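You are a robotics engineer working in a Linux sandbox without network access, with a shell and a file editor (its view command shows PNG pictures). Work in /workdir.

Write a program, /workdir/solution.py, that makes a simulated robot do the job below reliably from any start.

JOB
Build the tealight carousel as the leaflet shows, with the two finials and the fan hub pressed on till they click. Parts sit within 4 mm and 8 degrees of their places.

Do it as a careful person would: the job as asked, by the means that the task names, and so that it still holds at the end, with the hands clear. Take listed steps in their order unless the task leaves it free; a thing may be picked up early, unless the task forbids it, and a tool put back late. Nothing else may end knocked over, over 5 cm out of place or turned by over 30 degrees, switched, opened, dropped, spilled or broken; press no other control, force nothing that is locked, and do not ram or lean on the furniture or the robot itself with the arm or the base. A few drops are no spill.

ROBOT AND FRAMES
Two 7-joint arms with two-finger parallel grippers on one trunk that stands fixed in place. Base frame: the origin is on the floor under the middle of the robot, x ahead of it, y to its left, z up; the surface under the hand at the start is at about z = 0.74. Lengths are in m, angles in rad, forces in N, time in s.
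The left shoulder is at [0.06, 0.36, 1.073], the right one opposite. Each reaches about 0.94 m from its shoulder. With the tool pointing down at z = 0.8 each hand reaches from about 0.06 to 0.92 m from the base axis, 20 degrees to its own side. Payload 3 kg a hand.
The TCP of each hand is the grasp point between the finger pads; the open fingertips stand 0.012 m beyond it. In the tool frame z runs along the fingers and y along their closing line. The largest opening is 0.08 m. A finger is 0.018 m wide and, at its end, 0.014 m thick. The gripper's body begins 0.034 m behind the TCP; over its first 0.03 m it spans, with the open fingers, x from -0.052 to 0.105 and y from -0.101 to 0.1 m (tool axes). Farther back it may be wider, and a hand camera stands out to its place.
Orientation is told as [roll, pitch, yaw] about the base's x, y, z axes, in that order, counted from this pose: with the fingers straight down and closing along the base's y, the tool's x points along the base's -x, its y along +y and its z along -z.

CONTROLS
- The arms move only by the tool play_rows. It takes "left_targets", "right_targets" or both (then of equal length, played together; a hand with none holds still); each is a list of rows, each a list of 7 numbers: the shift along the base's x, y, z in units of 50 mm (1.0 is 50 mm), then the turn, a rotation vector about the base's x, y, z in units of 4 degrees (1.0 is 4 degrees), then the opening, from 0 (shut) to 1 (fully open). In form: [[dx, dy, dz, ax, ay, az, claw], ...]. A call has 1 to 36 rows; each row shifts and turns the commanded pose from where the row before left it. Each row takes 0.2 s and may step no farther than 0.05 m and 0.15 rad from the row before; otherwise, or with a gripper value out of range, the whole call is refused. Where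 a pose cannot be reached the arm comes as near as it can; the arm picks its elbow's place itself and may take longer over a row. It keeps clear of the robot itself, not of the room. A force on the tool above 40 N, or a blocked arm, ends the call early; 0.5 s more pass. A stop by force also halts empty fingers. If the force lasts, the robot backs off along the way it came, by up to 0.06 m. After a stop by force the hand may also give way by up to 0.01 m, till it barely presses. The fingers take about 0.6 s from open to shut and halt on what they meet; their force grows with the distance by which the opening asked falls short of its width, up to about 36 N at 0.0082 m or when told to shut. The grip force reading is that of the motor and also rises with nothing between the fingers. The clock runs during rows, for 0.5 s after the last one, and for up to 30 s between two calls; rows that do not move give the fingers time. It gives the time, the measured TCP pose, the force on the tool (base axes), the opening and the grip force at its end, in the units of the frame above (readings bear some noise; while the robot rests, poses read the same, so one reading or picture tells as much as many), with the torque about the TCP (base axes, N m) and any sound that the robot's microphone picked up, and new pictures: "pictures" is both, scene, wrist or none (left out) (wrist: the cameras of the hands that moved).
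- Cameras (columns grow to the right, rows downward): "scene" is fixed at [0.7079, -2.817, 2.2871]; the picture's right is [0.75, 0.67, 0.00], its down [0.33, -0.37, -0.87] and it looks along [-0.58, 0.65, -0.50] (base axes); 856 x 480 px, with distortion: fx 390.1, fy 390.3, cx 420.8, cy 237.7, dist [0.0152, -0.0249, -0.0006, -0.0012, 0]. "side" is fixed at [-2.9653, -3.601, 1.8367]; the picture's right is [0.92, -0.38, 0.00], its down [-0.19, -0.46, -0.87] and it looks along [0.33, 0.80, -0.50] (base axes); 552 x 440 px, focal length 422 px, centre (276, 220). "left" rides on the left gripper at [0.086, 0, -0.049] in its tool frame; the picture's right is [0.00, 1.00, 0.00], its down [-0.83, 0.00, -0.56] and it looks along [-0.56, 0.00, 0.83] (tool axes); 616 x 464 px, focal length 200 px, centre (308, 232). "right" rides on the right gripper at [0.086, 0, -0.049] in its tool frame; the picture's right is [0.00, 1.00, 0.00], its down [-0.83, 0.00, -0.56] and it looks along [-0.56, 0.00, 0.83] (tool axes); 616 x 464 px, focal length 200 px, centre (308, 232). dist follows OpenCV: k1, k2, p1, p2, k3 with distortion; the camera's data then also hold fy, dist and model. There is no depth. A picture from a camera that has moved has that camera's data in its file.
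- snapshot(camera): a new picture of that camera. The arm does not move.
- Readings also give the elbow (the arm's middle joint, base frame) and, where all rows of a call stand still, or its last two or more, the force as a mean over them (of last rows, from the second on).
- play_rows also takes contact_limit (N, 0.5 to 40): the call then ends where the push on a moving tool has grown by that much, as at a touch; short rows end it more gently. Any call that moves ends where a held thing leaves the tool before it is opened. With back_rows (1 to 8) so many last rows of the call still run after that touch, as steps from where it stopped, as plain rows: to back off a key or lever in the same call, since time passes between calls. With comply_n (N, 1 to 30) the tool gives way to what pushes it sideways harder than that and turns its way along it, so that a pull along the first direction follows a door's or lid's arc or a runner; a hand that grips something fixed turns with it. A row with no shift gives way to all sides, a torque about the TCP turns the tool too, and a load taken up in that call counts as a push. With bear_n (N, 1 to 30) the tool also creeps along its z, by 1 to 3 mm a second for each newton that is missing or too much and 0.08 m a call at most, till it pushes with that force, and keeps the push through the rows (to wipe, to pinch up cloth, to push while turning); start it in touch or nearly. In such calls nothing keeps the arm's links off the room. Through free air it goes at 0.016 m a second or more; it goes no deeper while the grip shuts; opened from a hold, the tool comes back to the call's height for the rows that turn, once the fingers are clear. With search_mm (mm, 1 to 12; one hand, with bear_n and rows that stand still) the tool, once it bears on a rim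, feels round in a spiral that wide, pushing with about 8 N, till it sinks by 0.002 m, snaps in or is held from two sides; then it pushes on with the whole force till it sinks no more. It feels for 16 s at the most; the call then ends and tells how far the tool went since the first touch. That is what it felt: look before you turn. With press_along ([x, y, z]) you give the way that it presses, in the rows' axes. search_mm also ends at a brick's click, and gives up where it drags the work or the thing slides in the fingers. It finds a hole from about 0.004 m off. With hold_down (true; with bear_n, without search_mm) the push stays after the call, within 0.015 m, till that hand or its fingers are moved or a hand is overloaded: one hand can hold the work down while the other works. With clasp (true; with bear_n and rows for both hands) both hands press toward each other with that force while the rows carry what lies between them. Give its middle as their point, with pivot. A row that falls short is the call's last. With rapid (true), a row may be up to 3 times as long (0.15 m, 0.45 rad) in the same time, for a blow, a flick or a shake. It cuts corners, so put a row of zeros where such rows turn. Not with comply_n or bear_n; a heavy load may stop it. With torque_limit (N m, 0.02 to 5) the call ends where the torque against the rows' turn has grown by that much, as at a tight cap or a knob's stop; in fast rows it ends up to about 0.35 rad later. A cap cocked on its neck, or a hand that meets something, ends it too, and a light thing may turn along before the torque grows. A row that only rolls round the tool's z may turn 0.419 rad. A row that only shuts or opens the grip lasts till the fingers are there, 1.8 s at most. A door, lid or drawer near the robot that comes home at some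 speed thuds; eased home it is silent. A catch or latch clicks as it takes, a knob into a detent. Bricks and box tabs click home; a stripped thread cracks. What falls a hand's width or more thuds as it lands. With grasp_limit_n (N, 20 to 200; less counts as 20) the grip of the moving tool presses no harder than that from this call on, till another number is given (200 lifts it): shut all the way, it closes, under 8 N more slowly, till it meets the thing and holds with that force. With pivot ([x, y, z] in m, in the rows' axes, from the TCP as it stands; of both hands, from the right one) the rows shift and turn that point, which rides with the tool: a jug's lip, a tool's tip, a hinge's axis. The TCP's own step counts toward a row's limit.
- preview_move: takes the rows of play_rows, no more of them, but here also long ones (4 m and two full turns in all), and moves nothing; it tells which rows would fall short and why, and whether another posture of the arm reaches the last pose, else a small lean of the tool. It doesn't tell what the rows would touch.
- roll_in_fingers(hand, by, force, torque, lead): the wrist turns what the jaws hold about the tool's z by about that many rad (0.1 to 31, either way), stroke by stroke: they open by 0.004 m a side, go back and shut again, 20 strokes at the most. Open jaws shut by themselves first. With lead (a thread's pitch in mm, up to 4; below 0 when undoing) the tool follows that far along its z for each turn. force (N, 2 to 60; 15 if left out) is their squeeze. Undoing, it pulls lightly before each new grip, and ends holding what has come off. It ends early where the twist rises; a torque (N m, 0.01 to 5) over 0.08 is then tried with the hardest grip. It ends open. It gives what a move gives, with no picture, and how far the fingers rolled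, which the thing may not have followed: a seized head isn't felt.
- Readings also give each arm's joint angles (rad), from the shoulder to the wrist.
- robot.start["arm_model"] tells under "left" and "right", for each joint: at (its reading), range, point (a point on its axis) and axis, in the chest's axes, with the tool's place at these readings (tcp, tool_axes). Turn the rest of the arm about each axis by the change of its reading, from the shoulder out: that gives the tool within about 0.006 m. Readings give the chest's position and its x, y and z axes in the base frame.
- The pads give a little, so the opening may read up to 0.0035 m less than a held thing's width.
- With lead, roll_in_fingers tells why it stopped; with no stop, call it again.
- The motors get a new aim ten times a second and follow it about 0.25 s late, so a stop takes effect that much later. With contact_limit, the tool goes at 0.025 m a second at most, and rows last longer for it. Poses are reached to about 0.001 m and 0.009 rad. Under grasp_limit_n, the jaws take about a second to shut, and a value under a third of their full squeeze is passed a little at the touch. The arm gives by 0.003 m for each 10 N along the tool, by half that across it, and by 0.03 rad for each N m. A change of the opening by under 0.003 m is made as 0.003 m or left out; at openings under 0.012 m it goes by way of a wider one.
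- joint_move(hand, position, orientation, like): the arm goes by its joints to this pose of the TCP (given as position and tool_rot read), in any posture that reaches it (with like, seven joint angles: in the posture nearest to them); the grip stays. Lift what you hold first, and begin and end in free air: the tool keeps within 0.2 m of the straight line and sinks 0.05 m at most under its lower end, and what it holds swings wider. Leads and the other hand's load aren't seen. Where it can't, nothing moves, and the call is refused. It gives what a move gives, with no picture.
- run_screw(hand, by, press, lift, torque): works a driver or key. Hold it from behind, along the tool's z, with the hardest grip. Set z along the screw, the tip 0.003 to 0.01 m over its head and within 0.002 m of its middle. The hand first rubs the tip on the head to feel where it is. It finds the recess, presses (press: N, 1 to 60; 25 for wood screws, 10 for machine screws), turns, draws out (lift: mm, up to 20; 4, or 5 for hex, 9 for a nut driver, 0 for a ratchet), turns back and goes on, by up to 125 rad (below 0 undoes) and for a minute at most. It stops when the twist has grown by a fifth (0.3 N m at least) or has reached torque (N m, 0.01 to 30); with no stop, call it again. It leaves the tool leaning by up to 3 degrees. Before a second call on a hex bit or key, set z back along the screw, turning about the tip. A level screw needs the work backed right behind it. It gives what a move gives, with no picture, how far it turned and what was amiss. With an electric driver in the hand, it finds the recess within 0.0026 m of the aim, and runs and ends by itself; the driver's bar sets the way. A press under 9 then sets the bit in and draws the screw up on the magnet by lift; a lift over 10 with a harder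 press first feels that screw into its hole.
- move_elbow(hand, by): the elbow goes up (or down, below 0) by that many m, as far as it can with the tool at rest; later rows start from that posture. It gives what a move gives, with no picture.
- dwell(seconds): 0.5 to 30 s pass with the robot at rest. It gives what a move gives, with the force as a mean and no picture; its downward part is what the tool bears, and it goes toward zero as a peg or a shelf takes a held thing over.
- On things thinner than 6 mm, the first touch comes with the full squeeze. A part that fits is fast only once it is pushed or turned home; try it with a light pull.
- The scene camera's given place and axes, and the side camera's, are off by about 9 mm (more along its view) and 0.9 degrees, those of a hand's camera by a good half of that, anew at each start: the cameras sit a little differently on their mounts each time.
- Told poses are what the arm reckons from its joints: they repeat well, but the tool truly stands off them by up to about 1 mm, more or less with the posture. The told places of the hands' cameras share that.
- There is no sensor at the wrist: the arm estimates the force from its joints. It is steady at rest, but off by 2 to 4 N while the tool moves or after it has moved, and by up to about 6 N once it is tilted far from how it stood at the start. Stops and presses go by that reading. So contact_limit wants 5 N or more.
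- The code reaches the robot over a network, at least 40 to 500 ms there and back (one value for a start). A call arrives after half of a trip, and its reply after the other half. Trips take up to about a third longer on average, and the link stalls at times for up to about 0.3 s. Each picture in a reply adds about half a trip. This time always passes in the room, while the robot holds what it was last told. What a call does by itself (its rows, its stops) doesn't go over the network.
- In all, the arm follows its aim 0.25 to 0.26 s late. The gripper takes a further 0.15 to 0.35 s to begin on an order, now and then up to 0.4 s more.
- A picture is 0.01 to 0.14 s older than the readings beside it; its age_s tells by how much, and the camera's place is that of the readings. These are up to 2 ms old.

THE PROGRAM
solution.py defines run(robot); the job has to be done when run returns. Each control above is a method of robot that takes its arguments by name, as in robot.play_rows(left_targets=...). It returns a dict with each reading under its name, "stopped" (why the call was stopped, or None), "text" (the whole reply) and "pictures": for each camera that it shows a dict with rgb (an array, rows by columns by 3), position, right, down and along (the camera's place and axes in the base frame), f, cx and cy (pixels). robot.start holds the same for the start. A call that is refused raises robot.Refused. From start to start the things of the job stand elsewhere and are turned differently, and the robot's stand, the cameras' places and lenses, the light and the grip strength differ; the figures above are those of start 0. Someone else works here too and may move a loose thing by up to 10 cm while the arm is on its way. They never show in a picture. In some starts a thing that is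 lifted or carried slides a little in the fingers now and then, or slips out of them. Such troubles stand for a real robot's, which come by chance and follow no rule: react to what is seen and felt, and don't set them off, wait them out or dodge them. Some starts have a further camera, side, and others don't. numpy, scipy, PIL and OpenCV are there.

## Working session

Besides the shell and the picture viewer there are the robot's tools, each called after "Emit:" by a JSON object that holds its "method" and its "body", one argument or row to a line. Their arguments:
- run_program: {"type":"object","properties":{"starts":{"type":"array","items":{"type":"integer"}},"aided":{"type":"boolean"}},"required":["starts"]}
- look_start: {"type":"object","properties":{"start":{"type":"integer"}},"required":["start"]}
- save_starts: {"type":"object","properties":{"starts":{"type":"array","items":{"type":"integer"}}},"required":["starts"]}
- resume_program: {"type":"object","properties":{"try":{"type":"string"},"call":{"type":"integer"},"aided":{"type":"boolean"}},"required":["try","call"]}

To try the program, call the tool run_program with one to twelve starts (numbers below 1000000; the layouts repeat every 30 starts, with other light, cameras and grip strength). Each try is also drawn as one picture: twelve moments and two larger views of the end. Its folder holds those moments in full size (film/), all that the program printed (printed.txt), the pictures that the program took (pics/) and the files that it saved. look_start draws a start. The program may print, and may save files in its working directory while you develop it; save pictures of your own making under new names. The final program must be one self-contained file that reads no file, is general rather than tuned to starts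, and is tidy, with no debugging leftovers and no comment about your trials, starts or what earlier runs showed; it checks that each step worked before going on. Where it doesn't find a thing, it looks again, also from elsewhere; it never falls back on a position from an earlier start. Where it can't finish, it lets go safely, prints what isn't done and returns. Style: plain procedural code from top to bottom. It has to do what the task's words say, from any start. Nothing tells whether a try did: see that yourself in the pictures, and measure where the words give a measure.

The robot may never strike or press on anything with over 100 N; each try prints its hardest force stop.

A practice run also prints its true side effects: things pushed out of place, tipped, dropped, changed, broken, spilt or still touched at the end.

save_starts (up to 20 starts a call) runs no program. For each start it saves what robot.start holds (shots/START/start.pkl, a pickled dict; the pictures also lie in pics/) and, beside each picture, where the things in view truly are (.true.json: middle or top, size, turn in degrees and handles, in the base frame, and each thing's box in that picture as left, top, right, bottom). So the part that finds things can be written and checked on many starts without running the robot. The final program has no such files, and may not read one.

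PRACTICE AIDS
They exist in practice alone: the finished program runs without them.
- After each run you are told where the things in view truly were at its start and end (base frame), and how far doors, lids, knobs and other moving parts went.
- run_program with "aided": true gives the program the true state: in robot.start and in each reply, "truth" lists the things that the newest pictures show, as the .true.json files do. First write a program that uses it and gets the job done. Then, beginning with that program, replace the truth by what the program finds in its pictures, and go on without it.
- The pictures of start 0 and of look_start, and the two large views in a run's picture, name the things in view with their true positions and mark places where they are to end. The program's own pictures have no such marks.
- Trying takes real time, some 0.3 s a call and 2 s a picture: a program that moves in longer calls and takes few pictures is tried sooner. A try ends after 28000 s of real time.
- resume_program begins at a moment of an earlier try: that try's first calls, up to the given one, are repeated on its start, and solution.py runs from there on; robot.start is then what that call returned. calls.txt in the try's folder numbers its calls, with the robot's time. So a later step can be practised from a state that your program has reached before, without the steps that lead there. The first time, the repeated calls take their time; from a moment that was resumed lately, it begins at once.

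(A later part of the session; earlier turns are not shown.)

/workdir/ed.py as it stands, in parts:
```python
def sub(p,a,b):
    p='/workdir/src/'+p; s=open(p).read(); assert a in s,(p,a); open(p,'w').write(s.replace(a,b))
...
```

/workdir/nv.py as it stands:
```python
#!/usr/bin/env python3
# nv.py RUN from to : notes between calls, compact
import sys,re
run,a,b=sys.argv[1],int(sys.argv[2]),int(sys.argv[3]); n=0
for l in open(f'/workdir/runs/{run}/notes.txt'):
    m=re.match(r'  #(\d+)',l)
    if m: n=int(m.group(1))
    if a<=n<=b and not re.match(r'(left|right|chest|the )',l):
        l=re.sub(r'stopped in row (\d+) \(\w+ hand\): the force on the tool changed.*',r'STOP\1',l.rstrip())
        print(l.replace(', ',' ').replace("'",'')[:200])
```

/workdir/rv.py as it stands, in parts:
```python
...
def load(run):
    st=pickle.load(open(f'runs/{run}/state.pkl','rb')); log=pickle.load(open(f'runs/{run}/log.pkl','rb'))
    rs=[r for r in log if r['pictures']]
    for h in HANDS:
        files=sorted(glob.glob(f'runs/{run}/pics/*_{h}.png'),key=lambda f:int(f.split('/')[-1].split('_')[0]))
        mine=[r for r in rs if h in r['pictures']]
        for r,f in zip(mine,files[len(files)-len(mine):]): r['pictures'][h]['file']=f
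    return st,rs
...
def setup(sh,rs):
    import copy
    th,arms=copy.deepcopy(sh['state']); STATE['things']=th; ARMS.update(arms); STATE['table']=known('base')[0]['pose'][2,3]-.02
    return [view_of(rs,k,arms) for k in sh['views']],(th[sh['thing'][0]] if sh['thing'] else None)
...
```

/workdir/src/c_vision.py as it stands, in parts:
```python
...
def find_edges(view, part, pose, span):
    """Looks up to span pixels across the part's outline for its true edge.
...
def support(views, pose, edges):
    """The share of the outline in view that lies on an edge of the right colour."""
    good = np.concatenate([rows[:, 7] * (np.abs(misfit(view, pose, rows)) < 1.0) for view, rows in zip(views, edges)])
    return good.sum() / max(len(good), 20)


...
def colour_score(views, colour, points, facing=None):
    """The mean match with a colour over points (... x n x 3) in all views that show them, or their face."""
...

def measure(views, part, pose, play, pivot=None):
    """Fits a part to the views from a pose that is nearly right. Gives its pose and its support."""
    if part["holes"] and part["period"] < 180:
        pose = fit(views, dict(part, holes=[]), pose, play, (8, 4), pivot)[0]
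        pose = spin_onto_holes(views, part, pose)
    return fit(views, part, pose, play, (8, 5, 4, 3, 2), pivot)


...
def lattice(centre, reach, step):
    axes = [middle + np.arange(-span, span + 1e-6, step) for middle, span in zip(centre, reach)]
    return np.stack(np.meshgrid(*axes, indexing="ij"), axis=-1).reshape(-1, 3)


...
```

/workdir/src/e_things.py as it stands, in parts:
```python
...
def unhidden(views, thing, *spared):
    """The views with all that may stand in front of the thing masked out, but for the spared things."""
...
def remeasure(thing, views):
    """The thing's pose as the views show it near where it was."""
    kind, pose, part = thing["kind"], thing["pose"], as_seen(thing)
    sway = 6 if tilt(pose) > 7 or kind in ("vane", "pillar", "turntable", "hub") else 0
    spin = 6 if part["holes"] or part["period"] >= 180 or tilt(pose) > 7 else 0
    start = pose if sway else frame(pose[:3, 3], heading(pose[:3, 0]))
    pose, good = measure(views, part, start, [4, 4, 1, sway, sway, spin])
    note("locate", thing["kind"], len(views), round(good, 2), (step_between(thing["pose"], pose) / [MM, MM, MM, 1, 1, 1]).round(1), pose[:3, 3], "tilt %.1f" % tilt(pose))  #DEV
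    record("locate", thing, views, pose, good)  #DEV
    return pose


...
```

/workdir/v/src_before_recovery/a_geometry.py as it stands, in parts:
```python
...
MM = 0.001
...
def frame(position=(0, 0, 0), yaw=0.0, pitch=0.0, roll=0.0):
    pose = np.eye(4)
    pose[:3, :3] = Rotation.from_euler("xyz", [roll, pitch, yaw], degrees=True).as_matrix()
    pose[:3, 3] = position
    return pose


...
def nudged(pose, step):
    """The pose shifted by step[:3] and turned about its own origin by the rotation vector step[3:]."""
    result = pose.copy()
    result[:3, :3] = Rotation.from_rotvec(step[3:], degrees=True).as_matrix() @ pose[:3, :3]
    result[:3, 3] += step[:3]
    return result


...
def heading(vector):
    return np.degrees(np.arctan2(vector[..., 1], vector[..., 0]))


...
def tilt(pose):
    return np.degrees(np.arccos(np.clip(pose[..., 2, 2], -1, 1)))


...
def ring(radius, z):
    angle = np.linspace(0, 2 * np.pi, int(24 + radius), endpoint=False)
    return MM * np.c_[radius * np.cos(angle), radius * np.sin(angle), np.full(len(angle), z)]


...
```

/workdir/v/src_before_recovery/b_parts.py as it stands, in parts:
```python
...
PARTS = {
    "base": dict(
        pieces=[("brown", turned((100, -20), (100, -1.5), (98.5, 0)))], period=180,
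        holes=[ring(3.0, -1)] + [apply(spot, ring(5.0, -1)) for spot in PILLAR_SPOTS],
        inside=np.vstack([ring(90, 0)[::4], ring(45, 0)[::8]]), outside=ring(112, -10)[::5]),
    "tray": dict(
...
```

```bash
cd /workdir && ./nv.py 018_start65 113 195 | grep -v "shown\|cand" | cut -c1-150 | grep -v "PIC" | head -90
```

```text
locate tealight 1 0.66 [1.4 -1.1 -0.6 0.0 0.0 0.0] [0.4666 0.1918 0.7518] tilt 0.0
CHECKPOINT 113 tealight real 143
choose tealight inf
choose tealight inf
choose tealight 4.58 right [0.3128 0.3247 0.7606 181.4199 46.6586 0.0] [0.3966 -0.1872 0.777 61.4199 -30.0 -0.0]
  #114 p l 27  t=212.2 [0.3293 0.5499 1.0494] [-0.1 0.2 -0.1] F [-0.7 -1.1 -1.5] w 0.0498 0.0
  preview right hand would fall short: row 21 22 23 24 25 26 27 28 29 30 (row 21: the arm would meet the other arm; short by 0.028 m and 0.105 rad; no
choose tealight 5.08 left [0.3128 0.3247 0.7606 -178.5801 46.6586 0.0] [0.3964 -0.1863 0.777 -38.5801 -30.0 -0.0]
  preview left hand would fall short: row 29 30 (row 29: the arm would meet the robots body; short by 0.025 m and 0.0 rad; no clear posture reaches th
choose tealight 4.86 right [0.3115 0.3239 0.7633 176.0891 36.309 -9.3177] [0.5268 0.1494 0.7852 101.4199 -25.0 -0.0]
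  preview right hand would fall short: row 22 23 24 25 26 27 28 29 30 (row 22: the arm would meet the other arm; short by 0.005 m and 0.017 rad; anoth
choose tealight 5.39 right [0.3138 0.3247 0.7613 181.4199 26.6586 0.0] [0.397 -0.1865 0.7802 61.4199 -35.0 -0.0]
  preview right hand would fall short: row 18 (row 18: the arm would meet the other arm; short by 0.01 m and 0.0 rad; another posture of the arm reach
choose tealight 5.48 right [0.3138 0.3247 0.7613 181.4199 26.6586 0.0] [0.3971 -0.1865 0.7802 41.4199 -35.0 -0.0]
  preview right hand would fall short: row 17 (row 17: the arm would meet the other arm; short by 0.01 m and 0.0 rad; another posture of the arm reach
choose tealight 5.45 right [0.3138 0.3247 0.7613 181.4199 26.6586 0.0] [0.3971 -0.1866 0.7802 21.4199 -35.0 -0.0]
  preview right hand would fall short: row 17 28 29 30 (row 17: the arm would meet the other arm; short by 0.009 m and 0.0 rad; another posture of the
choose tealight 5.53 right [0.3138 0.3247 0.7613 181.4199 26.6586 0.0] [0.3972 -0.1847 0.7826 81.4199 -20.0 -0.0]
  preview right hand would fall short: row 19 (row 19: the arm would meet the other arm; short by 0.012 m and 0.0 rad; another posture of the arm reac
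choose tealight 5.3 right [0.3138 0.3247 0.7613 181.4199 26.6586 0.0] [0.3978 -0.1849 0.7826 61.4199 -20.0 -0.0]
  preview right hand would fall short: row 19 (row 19: the arm would meet the other arm; short by 0.012 m and 0.0 rad; another posture of the arm reac
choose tealight 5.23 right [0.3138 0.3247 0.7613 181.4199 26.6586 0.0] [0.527 0.1519 0.7846 81.4199 -20.0 -0.0]
  preview right hand would fall short: row 19 (row 19: the arm would meet the other arm; short by 0.013 m and 0.0 rad; another posture of the arm reac
choose tealight 5.25 right [0.3138 0.3247 0.7613 181.4199 26.6586 0.0] [0.3984 -0.1854 0.7826 41.4199 -20.0 -0.0]
  preview right hand would fall short: row 18 (row 18: the arm would meet the other arm; short by 0.012 m and 0.0 rad; another posture of the arm reac
choose tealight 5.25 right [0.3138 0.3247 0.7613 181.4199 26.6586 0.0] [0.5276 0.1516 0.7846 61.4199 -20.0 -0.0]
  preview right hand would fall short: row 19 (row 19: the arm would meet the other arm; short by 0.013 m and 0.0 rad; another posture of the arm reac
choose tealight 5.52 right [0.3138 0.3247 0.7613 181.4199 26.6586 0.0] [0.3971 -0.1867 0.7802 1.4199 -35.0 -0.0]
  preview right hand would fall short: row 16 28 29 30 (row 16: the arm would meet the other arm; short by 0.009 m and 0.0 rad; another posture of the
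choose tealight 8.53 left [0.6587 0.3593 0.7644 -5.0697 -7.7163 7.5633] [0.3967 -0.1873 0.783 -103.759 -7.8021 0.0]
  #139 p l 24  t=230.9 [0.7213 0.3652 0.9048] [7.4 -7.7 -5.1] F [-0.7 1.7 1.1] w 0.0498 0.0
  #142 p l 10  t=234.8 [0.6588 0.3595 0.8141] [7.3 -7.7 -5.1] F [-0.1 0.9 0.6] w 0.0498 0.1
locate tealight 2 0.87 [0.1 -0.3 -0.2 -1.1 -0.2 -0.7] [0.6508 0.3603 0.7582] tilt 91.9
  #144 p l 6  t=237.9 [0.6586 0.3587 0.794] [6.8 -7.8 -5.5] F [-0.7 -0.5 -0.7] w 0.0498 0.1
  #145 p l 6 {contact_limit: 7} t=239.7 [0.659 0.3593 0.7641] [6.5 -8.3 -5.5] F [0.4 0.2 0.0] w 0.0498 0.0
  #146 p l 2  t=241.4 [0.6591 0.3587 0.7639] [6.4 -8.3 -5.5] F [0.1 0.4 -0.2] w 0.0366 41.2
  #147 p l 4  t=242.8 [0.6595 0.3591 0.779] [6.5 -8.3 -5.5] F [-0.6 1.2 -0.7] w 0.0366 41.1
  #148 p l 26  t=249.1 [0.3963 -0.1886 0.8127] [0.0 -7.8 -103.7] F [-1.4 -0.5 -2.1] w 0.0366 40.5
inspect tealight 0.91 [0.3 0.3 -1.5 -0.0 2.7 0.1]
  #150 p l 9 {contact_limit: 6} t=252.8 [0.3968 -0.1882 0.7822] [0.0 -7.8 -103.7] F [0.5 0.9 -1.2] w 0.0366 40.8 STOP9
  #151 p l 2  t=254.0 [0.3968 -0.1882 0.7821] [0.0 -7.8 -103.7] F [0.6 1.1 -2.0] w 0.0504 0.1
  #152 p l 6  t=255.8 [0.3962 -0.1879 0.8167] [0.0 -7.8 -103.6] F [0.5 2.2 -1.0] w 0.0504 0.0
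SAY setback tealight at call 152 shunt
forget tealight [0.3992 -0.1796 0.7778] False
  preview right hand would fall short: row 11 12 13 15 16 17 18 19 20 21 22 (row 11: the arm would meet the other arm; short by 0.014 m and 0.035 rad;
  preview right hand would fall short: row 12 14 15 16 17 18 19 20 21 (row 12: the arm would meet the other arm; short by 0.016 m and 0.017 rad; no cl
  preview right hand would fall short: row 17 19 20 21 22 23 24 25 26 (row 17: the arm would meet the other arm; short by 0.023 m and 0.14 rad; no cle
  preview right hand would fall short: row 18 19 20 21 22 23 24 25 26 27 28 29 30 (row 18: the arm would meet the other arm; short by 0.012 m and 0.10
searched [0.3956 -0.1941 0.7759] 0 {hub: 1 finial: 2 tree: 3 turntable: 1 pillar: 2 beam: 1 vane: 6 tealight: 3}
  preview right hand would fall short: row 14 15 16 17 18 19 20 21 (row 14: the arm would meet the other arm; short by 0.016 m and 0.0 rad; no clear p
  #159 p l 36  t=264.6 [0.33 0.5489 1.0491] [-0.3 0.1 -0.1] F [1.5 0.4 -0.9] w 0.0504 0.1
  #160 p l 1  t=265.4 [0.3298 0.5494 1.0504] [0.3 0.2 -0.1] F [1.7 0.7 -1.7] w 0.0504 0.1
  #161 p r 19  t=269.8 [0.362 -0.2955 0.8999] [0.2 -0.1 12.0] F [0.5 1.3 -0.6] w 0.0801 0.1
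  #164 p r 16  t=274.9 [0.3914 -0.3128 0.9007] [0.0 0.1 101.9] F [0.6 2.3 0.2] w 0.0801 0.1
  #167 p r 16  t=279.9 [0.4106 -0.2858 0.9005] [-0.1 -0.1 -167.6] F [-0.7 1.1 -1.1] w 0.0801 0.1
locate base 3 0.97 [0.2 4.6 0.3 0.0 0.0 -5.8] [0.5269 0.1544 0.7597] tilt 0.0
locate tree 3 0.74 [-0.8 0.6 0.0 0.0 0.0 0.0] [0.4632 -0.1026 0.758] tilt 0.0
locate tealight 3 0.7 [1.0 2.9 0.5 0.0 0.0 -0.0] [0.5891 0.1098 0.753] tilt 0.0
locate tealight 3 0.63 [1.0 3.9 0.5 0.0 0.0 0.0] [0.4662 0.1968 0.753] tilt 0.0
searched [0.3867 -0.2901 0.7594] 3 {hub: 1 finial: 2 tree: 3 turntable: 1 pillar: 2 beam: 1 vane: 6 tealight: 4}
CHECKPOINT 168 tealight real 199
choose tealight inf
choose tealight inf
choose tealight 4.43 right [0.3926 -0.192 0.78 74.8547 -34.8675 0.0] [0.3972 -0.1856 0.7766 74.8547 40.0 0.0]
  #172 p r 25  t=291.3 [0.3786 -0.1656 0.8694] [-0.1 -34.8 75.0] F [0.3 0.7 1.2] w 0.0501 0.0
  #175 p r 6  t=294.3 [0.3927 -0.1918 0.8393] [-0.1 -34.8 74.6] F [0.8 1.1 -0.7] w 0.0501 0.1
locate tealight 2 0.85 [-0.1 -0.6 0.0 -0.5 0.9 1.5] [0.3961 -0.1791 0.7771] tilt 89.1
  #177 p r 6  t=297.3 [0.3925 -0.1931 0.8106] [0.8 -33.9 75.9] F [1.6 1.1 0.8] w 0.0501 0.0
  #178 p r 7 {contact_limit: 7} t=299.3 [0.3932 -0.1926 0.7802] [0.8 -33.9 75.9] F [1.0 1.8 -0.4] w 0.0501 0.0
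  #179 p r 2  t=301.2 [0.393 -0.1928 0.7801] [1.0 -34.2 75.9] F [0.1 0.5 -0.7] w 0.0366 40.8
  #180 p r 4  t=302.7 [0.3931 -0.193 0.7956] [1.0 -34.2 75.9] F [0.2 1.4 -1.9] w 0.0366 40.7
  #181 p r 14  t=305.2 [0.3954 -0.1878 0.8061] [0.5 16.5 75.1] F [0.2 0.2 -0.3] w 0.0 31.0 stopped in row 9 (right hand): the held thing left the tool
  #182 p r 2  t=306.8 [0.3956 -0.1881 0.8062] [0.5 16.5 75.1] F [-0.5 0.2 0.0] w 0.0495 0.1
  #183 p r 6  t=308.6 [0.3953 -0.188 0.8408] [0.4 16.5 75.1] F [-0.3 0.3 -1.9] w 0.0495 0.0
SAY setback tealight at call 183 shunt
forget tealight [0.397 -0.1816 0.7935] False
  #185 p r 26  t=314.7 [0.3833 -0.168 0.9003] [-0.1 -0.1 -63.3] F [-0.4 -0.5 -1.5] w 0.0795 0.0
  #188 p r 16  t=319.8 [0.3735 -0.2004 0.9] [0.2 0.1 26.8] F [0.4 1.5 0.8] w 0.0795 0.1
  #191 p r 16  t=324.9 [0.4065 -0.2112 0.9005] [-0.1 -0.1 117.0] F [0.9 -0.2 0.5] w 0.0795 0.1
  #194 p r 16  t=330.0 [0.4162 -0.1792 0.8999] [0.1 0.2 -153.0] F [-0.1 0.0 0.8] w 0.0795 0.1
locate finial 4 0.86 [-0.7 1.9 -0.5 0.0 0.0 0.0] [0.3944 -0.0359 0.7574] tilt 0.0
locate tealight 4 0.72 [1.8 1.8 0.3 0.0 0.0 0.0] [0.467 0.1947 0.7528] tilt 0.0
locate rack 4 0.85 [-0.7 4.1 0.5 0.0 0.0 0.1] [0.4867 0.4288 0.7576] tilt 0.0
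searched [0.3948 -0.1902 0.8056] 4 {hub: 1 finial: 2 tree: 3 turntable: 1 pillar: 2 beam: 1 vane: 6 tealight: 4}
CHECKPOINT 195 tealight real 222
choose tealight 1.27 right [0.4003 -0.1721 0.7798 75.0 0.0 0.0] [0.4737 0.0968 0.7739 95.0215 0.0 0.0]
```

```bash
cd /workdir && grep -h "No click" runs/018_*/printed.txt | sort | uniq -c; python3 - <<'E'
import cv2,numpy as np,glob
ims=[cv2.imread(sorted(glob.glob(f'shots/{k}/pics/*scene.png'))[0]) for k in (0,5,11,17)]
ims=[cv2.resize(i[0:260,60:520],None,fx=1.7,fy=1.7,interpolation=cv2.INTER_CUBIC) for i in ims]
cv2.imwrite('v/r.png',np.vstack([np.hstack(ims[:2]),np.hstack(ims[2:])]))
E
```

```text
(no output)
```

View /workdir/v/r.png

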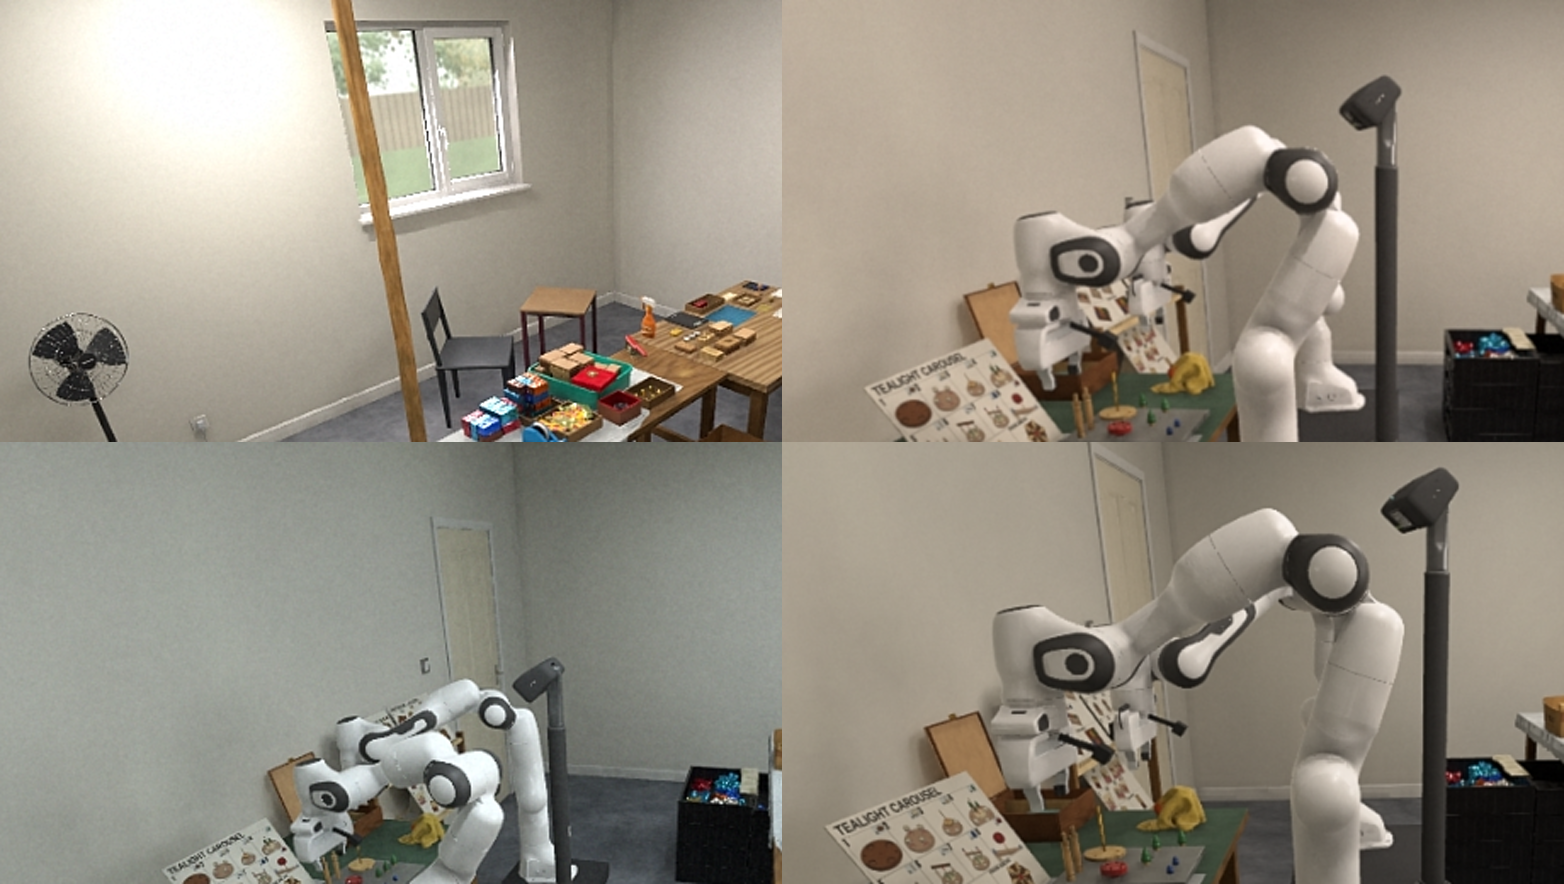

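```bash
cd /workdir && cp -r src v/src_018 && cat ed.py && python3 - <<'E'
from ed import *
# spindle
sub('src/c_vision.py','''def measure(views, part, pose, play, pivot=None):
    """Fits a part to the views from a pose that is nearly right. Gives its pose and its support."""
''','''def lean_onto_spindle(views, pose):
    """The turntable's pose leaned, within the play of its pin, till its spindle lies on brass."""
    upright = frame(pose[:3, 3], heading(pose[:3, 0]))
    leans = lattice([0, 0, 0], [4, 4, 0], 0.25)
    points = np.vstack([ring(2.2, z)[::7] for z in range(60, 131, 14)]) @ upright[:3, :3].T
    turns = Rotation.from_rotvec(leans, degrees=True).as_matrix()
    scores = colour_score(views, "brass", pose[:3, 3] + points @ turns.swapaxes(1, 2))
    best = leans[scores >= scores.max() - 0.02].mean(axis=0)
    return nudged(upright, np.r_[0, 0, 0, best]) if scores.max() > 0.3 else pose


def measure(views, part, pose, play, pivot=None):
    """Fits a part to the views from a pose that is nearly right. Gives its pose and its support."""
''')
sub('src/e_things.py','''    pose, good = measure(views, part, start, [4, 4, 1, sway, sway, spin])
''','''    if kind == "turntable" and tilt(pose) < 7:
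        start = lean_onto_spindle(views, pose)
    pose, good = measure(views, part, start, [4, 4, 1, sway, sway, spin])
''')
E
./build.py dev; cat dev.py | head -30
cat > t20.py <<'E'
from rv import *
import sys
for run in sys.argv[1:]:
    st,rs=load(run); out=[]
    for sh in st['shots']:
        if sh['kind']=='turntable' and sh['tag']=='locate' and sh['call']<700:
            views,thing=setup(sh,rs); views=unhidden(views,thing)
            start=lean_onto_spindle(views,thing['pose'])
            pose=remeasure(thing,views)
            g=[support([v],pose,[find_edges(v,dict(pieces=PARTS['turntable']['pieces'][1:2],holes=[]),pose,2)]) for v in views]
            tip=lambda p:(0.13*p[:2,2]/MM).round(1)
            print(run[-2:],sh['call'],len(views),'old',tip(sh['pose']),'start',tip(start),'new',tip(pose),np.round(g,2))
E
python3 t20.py 018_start70 018_start71 018_start67 018_start63 2>&1 | grep -v "^locate"
```

```text
def sub(p,a,b):
    p='/workdir/src/'+p; s=open(p).read(); assert a in s,(p,a); open(p,'w').write(s.replace(a,b))
def cut(p,a,b,new):
    p='/workdir/src/'+p; s=open(p).read(); i=s.index(a); j=s.index(b,i) if b else len(s); open(p,'w').write(s[:i]+new+s[j:])
import glob,sys,time,pickle
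exec(''.join(open(f).read() for f in sorted(glob.glob('/workdir/src/[a-y]_*.py'))))
from ds import loadrun
from mont import mont
np.set_printoptions(precision=2,suppress=True,linewidth=170)
def draw(view,items,scale=3,pad=25,span=2,gain=None):
    "items: [(part,pose)] ; crop around them, rot180"
    P=np.vstack([o[2] for part,pose in items for o in outlines(view,part,pose)])
    x0,y0=np.clip(P.min(0)-pad,0,[600,450]).astype(int);x1,y1=np.clip(P.max(0)+pad,[x0+8,y0+8],[616,464]).astype(int)
    im=np.clip(view['rgb'][y0:y1,x0:x1,::-1]*(gain or 170/view['white'].mean()),0,255).astype('u1')
    if scale>20: scale=scale/max(im.shape[:2])
    im=cv2.resize(im,None,fx=scale,fy=scale,interpolation=cv2.INTER_CUBIC)
    for part,pose in items:
        for o in outlines(view,part,pose):
            for u in o[2]:
                q=((u-[x0,y0]+.5)*scale-.5); cv2.circle(im,(int(q[0]*8),int(q[1]*8)),6,(0,255,255) if sample(view['free'],u[None])[0]>.99 else (255,0,255),-1,cv2.LINE_AA,3)
    return im[::-1,::-1].copy()
def whiteof(views,base):
    pts=apply(base,np.array([0.12*toward(a)-0.02*UP for a in range(0,360,5)]))
    c=np.vstack([sample(v['rgb'],project(v,pts))[sample(v['free'],project(v,pts))>.99] for v in views])
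    c=c[np.ptp(np.log(c+5),axis=1)<0.25]
    return np.median(c[c.sum(1)>=np.median(c.sum(1))],0)
def dataset(s):
    L=loadrun(f'runs/007_start{s}'); cal=pickle.load(open(f'runs/007_start{s}/cal.pkl','rb'))
    return {h:[make_view(r,r['pictures'][h],h,cal[h][0],cal[h][1]) for hh,r in L if hh==h] for h in HANDS},cal['right'][2]
def rect(view,o,u,v,ur,vr,res=1.0,grid=50):
    a=np.arange(ur[0],ur[1],res)*MM;b=np.arange(vr[1],vr[0],-res)*MM
    A,B=np.meshgrid(a,b)
    px=project(view,np.array(o)+A[...,None]*np.array(u)+B[...,None]*np.array(v))
    im=np.clip(sample(view['rgb'],px)[...,::-1]*170/view['white'][::-1],0,255).astype('u1').copy()
Traceback (most recent call last):
  File "/workdir/t20.py", line 8, in <module>
    start=lean_onto_spindle(views,thing['pose'])
          ^^^^^^^^^^^^^^^^^
NameError: name 'lean_onto_spindle' is not definedTraceback (most recent call last):
  File "<stdin>", line 3, in <module>
  File "/workdir/ed.py", line 2, in sub
    p='/workdir/src/'+p; s=open(p).read(); assert a in s,(p,a); open(p,'w').write(s.replace(a,b))
                           ~~~~^^^
FileNotFoundError: [Errno 2] No such file or directory: '/workdir/src/src/c_vision.py'
```

```bash
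cd /workdir && python3 - <<'E'
from ed import *
sub('c_vision.py','''def measure(views, part, pose, play, pivot=None):
''','''def lean_onto_spindle(views, pose):
    """The turntable's pose leaned, within the play of its pin, till its spindle lies on brass."""
    upright = frame(pose[:3, 3], heading(pose[:3, 0]))
    leans = lattice([0, 0, 0], [4, 4, 0], 0.25)
    points = np.vstack([ring(2.2, z)[::7] for z in range(60, 131, 14)]) @ upright[:3, :3].T
    turns = Rotation.from_rotvec(leans, degrees=True).as_matrix()
    scores = colour_score(views, "brass", pose[:3, 3] + points @ turns.swapaxes(1, 2))
    best = leans[scores >= scores.max() - 0.02].mean(axis=0)
    return nudged(upright, np.r_[0, 0, 0, best]) if scores.max() > 0.3 else pose


def measure(views, part, pose, play, pivot=None):
''')
sub('e_things.py','''    pose, good = measure(views, part, start, [4, 4, 1, sway, sway, spin])
''','''    if kind == "turntable" and tilt(pose) < 7:
        start = lean_onto_spindle(views, pose)
    pose, good = measure(views, part, start, [4, 4, 1, sway, sway, spin])
''')
E
python3 t20.py 018_start70 018_start71 018_start67 018_start63 2>&1 | grep -v "^locate"
```

```text
70 210 2 old [1.6 2.5] start [ 0.1 -1.5] new [1.6 2.5] [0.42 0.98]
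70 244 2 old [1.5 0.7] start [1.8 0.9] new [1.5 0.7] [0.79 1.  ]
70 246 3 old [1.3 0.5] start [1.  0.8] new [1.3 0.5] [0.79 1.   0.97]
70 268 2 old [-3.7 -1.5] start [-5.6 -0.8] new [-3.7 -1.4] [0.53 0.84]
70 270 3 old [-3.9 -1.4] start [-4.3 -0.3] new [-3.9 -1.4] [0.51 0.83 0.93]
70 296 2 old [ 3.5 10. ] start [2.9 8.6] new [2.  6.3] [0.75 0.95]
70 298 3 old [3.6 9.9] start [2.6 6.6] new [1.9 5.9] [0.62 0.94 0.76]
70 379 3 old [ 8.  10.3] start [-0.3 -0.6] new [0.5 0.5] [0.87 0.91 0.  ]
70 381 4 old [ 8.  10.4] start [0.3 0.9] new [0.4 0.5] [0.97 0.92 0.   0.  ]
70 406 3 old [7.2 9.7] start [0.7 0.9] new [0.6 0.9] [0.93 0.81 0.  ]
70 408 4 old [7.2 9.7] start [0.4 1. ] new [0.5 0.9] [1.   0.84 0.   0.  ]
70 433 3 old [7.  9.3] start [0.4 1.1] new [0.5 0.9] [0.93 0.89 0.  ]
70 435 4 old [7.  9.3] start [0.5 1. ] new [0.4 0.8] [0.9  0.89 0.   0.  ]
70 469 4 old [2.6 1.1] start [ 2.8 -2.5] new [2.5 1.1] [0.99 0.51 0.87 0.  ]
70 491 3 old [8.1 9.6] start [2.4 4.1] new [2.9 2.7] [0.93 0.85 0.  ]
70 493 4 old [8.  9.6] start [2.6 3.5] new [2.8 2.7] [0.96 0.82 0.   0.  ]
70 518 3 old [7.8 9.5] start [-0.1  0.4] new [0.9 0.7] [0.9  0.85 0.  ]
70 520 4 old [7.7 9.5] start [0.2 0.7] new [0.8 0.8] [0.9  0.75 0.   0.  ]
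70 545 3 old [7.5 9.4] start [0.  0.6] new [0.6 0.6] [0.92 0.82 0.  ]
70 547 4 old [7.5 9.4] start [0.1 0.5] new [0.6 0.5] [0.93 0.82 0.   0.  ]
70 582 4 old [ 0.7 -1.6] start [ 0.7 -6. ] new [-0.2 -3.7] [0.96 0.63 0.9  0.  ]
70 602 3 old [4.4 2.6] start [0.9 0.7] new [1.5 0.6] [0.85 0.79 0.  ]
70 604 4 old [1.5 0.5] start [0.9 0.9] new [1.1 0.4] [0.74 0.9  0.   0.  ]
71 179 4 old [-0.5  0.1] start [ 1.3 -1. ] new [-0.5  0.1] [0.   0.35 0.99 0.  ]
71 192 4 old [ 0.8 -0.5] start [3.3 2.4] new [ 0.8 -0.5] [0.   0.79 0.64 0.  ]
71 242 2 old [-0.1 -0.6] start [-0.6 -1.2] new [-0.1 -0.6] [0.98 0.96]
71 276 2 old [ 0.5 -0.7] start [ 0.9 -1.4] new [ 0.5 -0.7] [0.85 0.73]
71 278 3 old [ 0.4 -0.6] start [0.7 0.7] new [ 0.4 -0.6] [0.85 0.85 0.49]
71 300 2 old [-2.2  1.6] start [-6.2  2.6] new [-6.4  2. ] [0.27 0.91]
71 302 3 old [-6.3  2.1] start [-5.4  1. ] new [-6.4  2.1] [0.22 0.91 0.88]
71 328 2 old [ 0.9 -5. ] start [ 4.8 -6. ] new [ 3.9 -5.2] [0.76 0.92]
71 330 3 old [ 4.2 -4.9] start [ 4.6 -5.5] new [ 4.2 -4.9] [0.48 0.83 0.78]
71 407 3 old [ 5.7 -6. ] start [1.1 2.2] new [0.5 0.2] [0.9  0.75 0.  ]
71 409 4 old [ 5.7 -6. ] start [0.9 0.4] new [0.6 0.3] [0.92 0.73 0.   0.  ]
71 434 3 old [ 5.6 -4.6] start [0.3 0.7] new [0.4 0.4] [0.78 0.76 0.  ]
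71 436 4 old [ 5.5 -4.7] start [0.5 0.7] new [0.4 0.4] [0.76 0.76 0.   0.  ]
71 461 3 old [ 5.7 -5.1] start [1.5 1.1] new [0.5 0.1] [0.89 0.79 0.  ]
71 463 4 old [ 5.6 -5.2] start [1.1 0.3] new [0.5 0.1] [0.89 0.77 0.   0.  ]
71 497 4 old [  5.4 -11.9] start [ 1.8 -4.7] new [  5.2 -11.9] [0.4 0.  0.8 0. ]
71 518 3 old [ 6.2 -5.6] start [1.6 0.3] new [0.6 0.2] [0.87 0.79 0.  ]
71 520 4 old [ 6.2 -5.5] start [1.7 0.9] new [0.6 0.1] [0.85 0.77 0.   0.  ]
71 545 3 old [ 5.8 -5.3] start [1.3 1. ] new [0.7 0.3] [0.85 0.69 0.  ]
71 547 4 old [ 5.7 -5.8] start [1.2 0.5] new [0.7 0.5] [0.85 0.71 0.   0.  ]
71 572 3 old [ 5.8 -5.6] start [1.4 0.1] new [0.7 0.2] [0.98 0.72 0.  ]
71 574 4 old [ 5.9 -5.6] start [1.4 0.3] new [0.7 0.2] [0.98 0.74 0.   0.  ]
71 609 4 old [  3.2 -12.1] start [ 0.7 -2.7] new [  3.3 -12.1] [0.35 0.   0.58 0.  ]
71 629 3 old [0.6 0.5] start [0.3 0.6] new [0.6 0.4] [0.81 0.76 0.  ]
71 631 4 old [0.6 0.4] start [0.6 0.4] new [0.6 0.4] [0.79 0.76 0.   0.  ]
67 199 2 old [0.4 0.7] start [-0.1 -1.8] new [0.4 0.7] [0.44 0.97]
67 248 2 old [1.3 0.4] start [2.3 1.1] new [1.3 0.4] [0.76 0.98]
67 250 3 old [1.2 0.6] start [1.1 1.4] new [1.2 0.6] [0.65 0.91 0.86]
67 274 2 old [-3.3  1.4] start [-6.5  1.2] new [-3.3  1.4] [0.9  0.73]
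67 276 3 old [-3.7  1.1] start [-5.1  0.8] new [-3.8  1.1] [0.86 0.84 0.73]
67 299 2 old [ 1.5 -5.2] start [ 5.2 -6.2] new [ 1.5 -5.2] [0.15 0.93]
67 301 3 old [ 1.7 -5.2] start [ 3.4 -6.1] new [ 1.7 -5.2] [0.14 0.95 0.93]
67 376 3 old [ 4.1 -0.3] start [2.3 3.4] new [1.6 2.2] [0.93 0.83 0.  ]
67 378 4 old [1.7 2.3] start [1.7 2.3] new [1.7 2.3] [0.93 0.88 0.   0.  ]
63 200 2 old [ 0.  -0.9] start [ 0.  -1.1] new [ 0.  -0.9] [0.76 0.95]
63 233 2 old [ 1.2 -0.2] start [ 2.1 -0.6] new [ 1.2 -0.2] [0.71 0.85]
63 235 3 old [ 1.9 -1.7] start [1.1 0.4] new [ 1.8 -1.6] [0.02 0.97 0.88]
63 257 2 old [-4.8 -0.4] start [-6.7  0.6] new [-4.8 -0.5] [0.71 0.77]
63 259 3 old [-5.1 -0.1] start [-5.  0.] new [-5.1 -0.1] [0.59 0.78 0.86]
63 281 2 old [4.2 5. ] start [4.7 6.5] new [4.2 5. ] [0.66 0.83]
63 283 3 old [4.3 5. ] start [4.4 4.8] new [4.3 5. ] [0.6  0.84 0.86]
63 357 3 old [3.6 1.9] start [ 0.2 -1. ] new [ 1.3 -0.7] [0.88 0.73 0.  ]
63 359 4 old [ 1.4 -0.6] start [ 1.7 -0.9] new [ 1.4 -0.6] [0.86 0.62 0.   0.  ]
```

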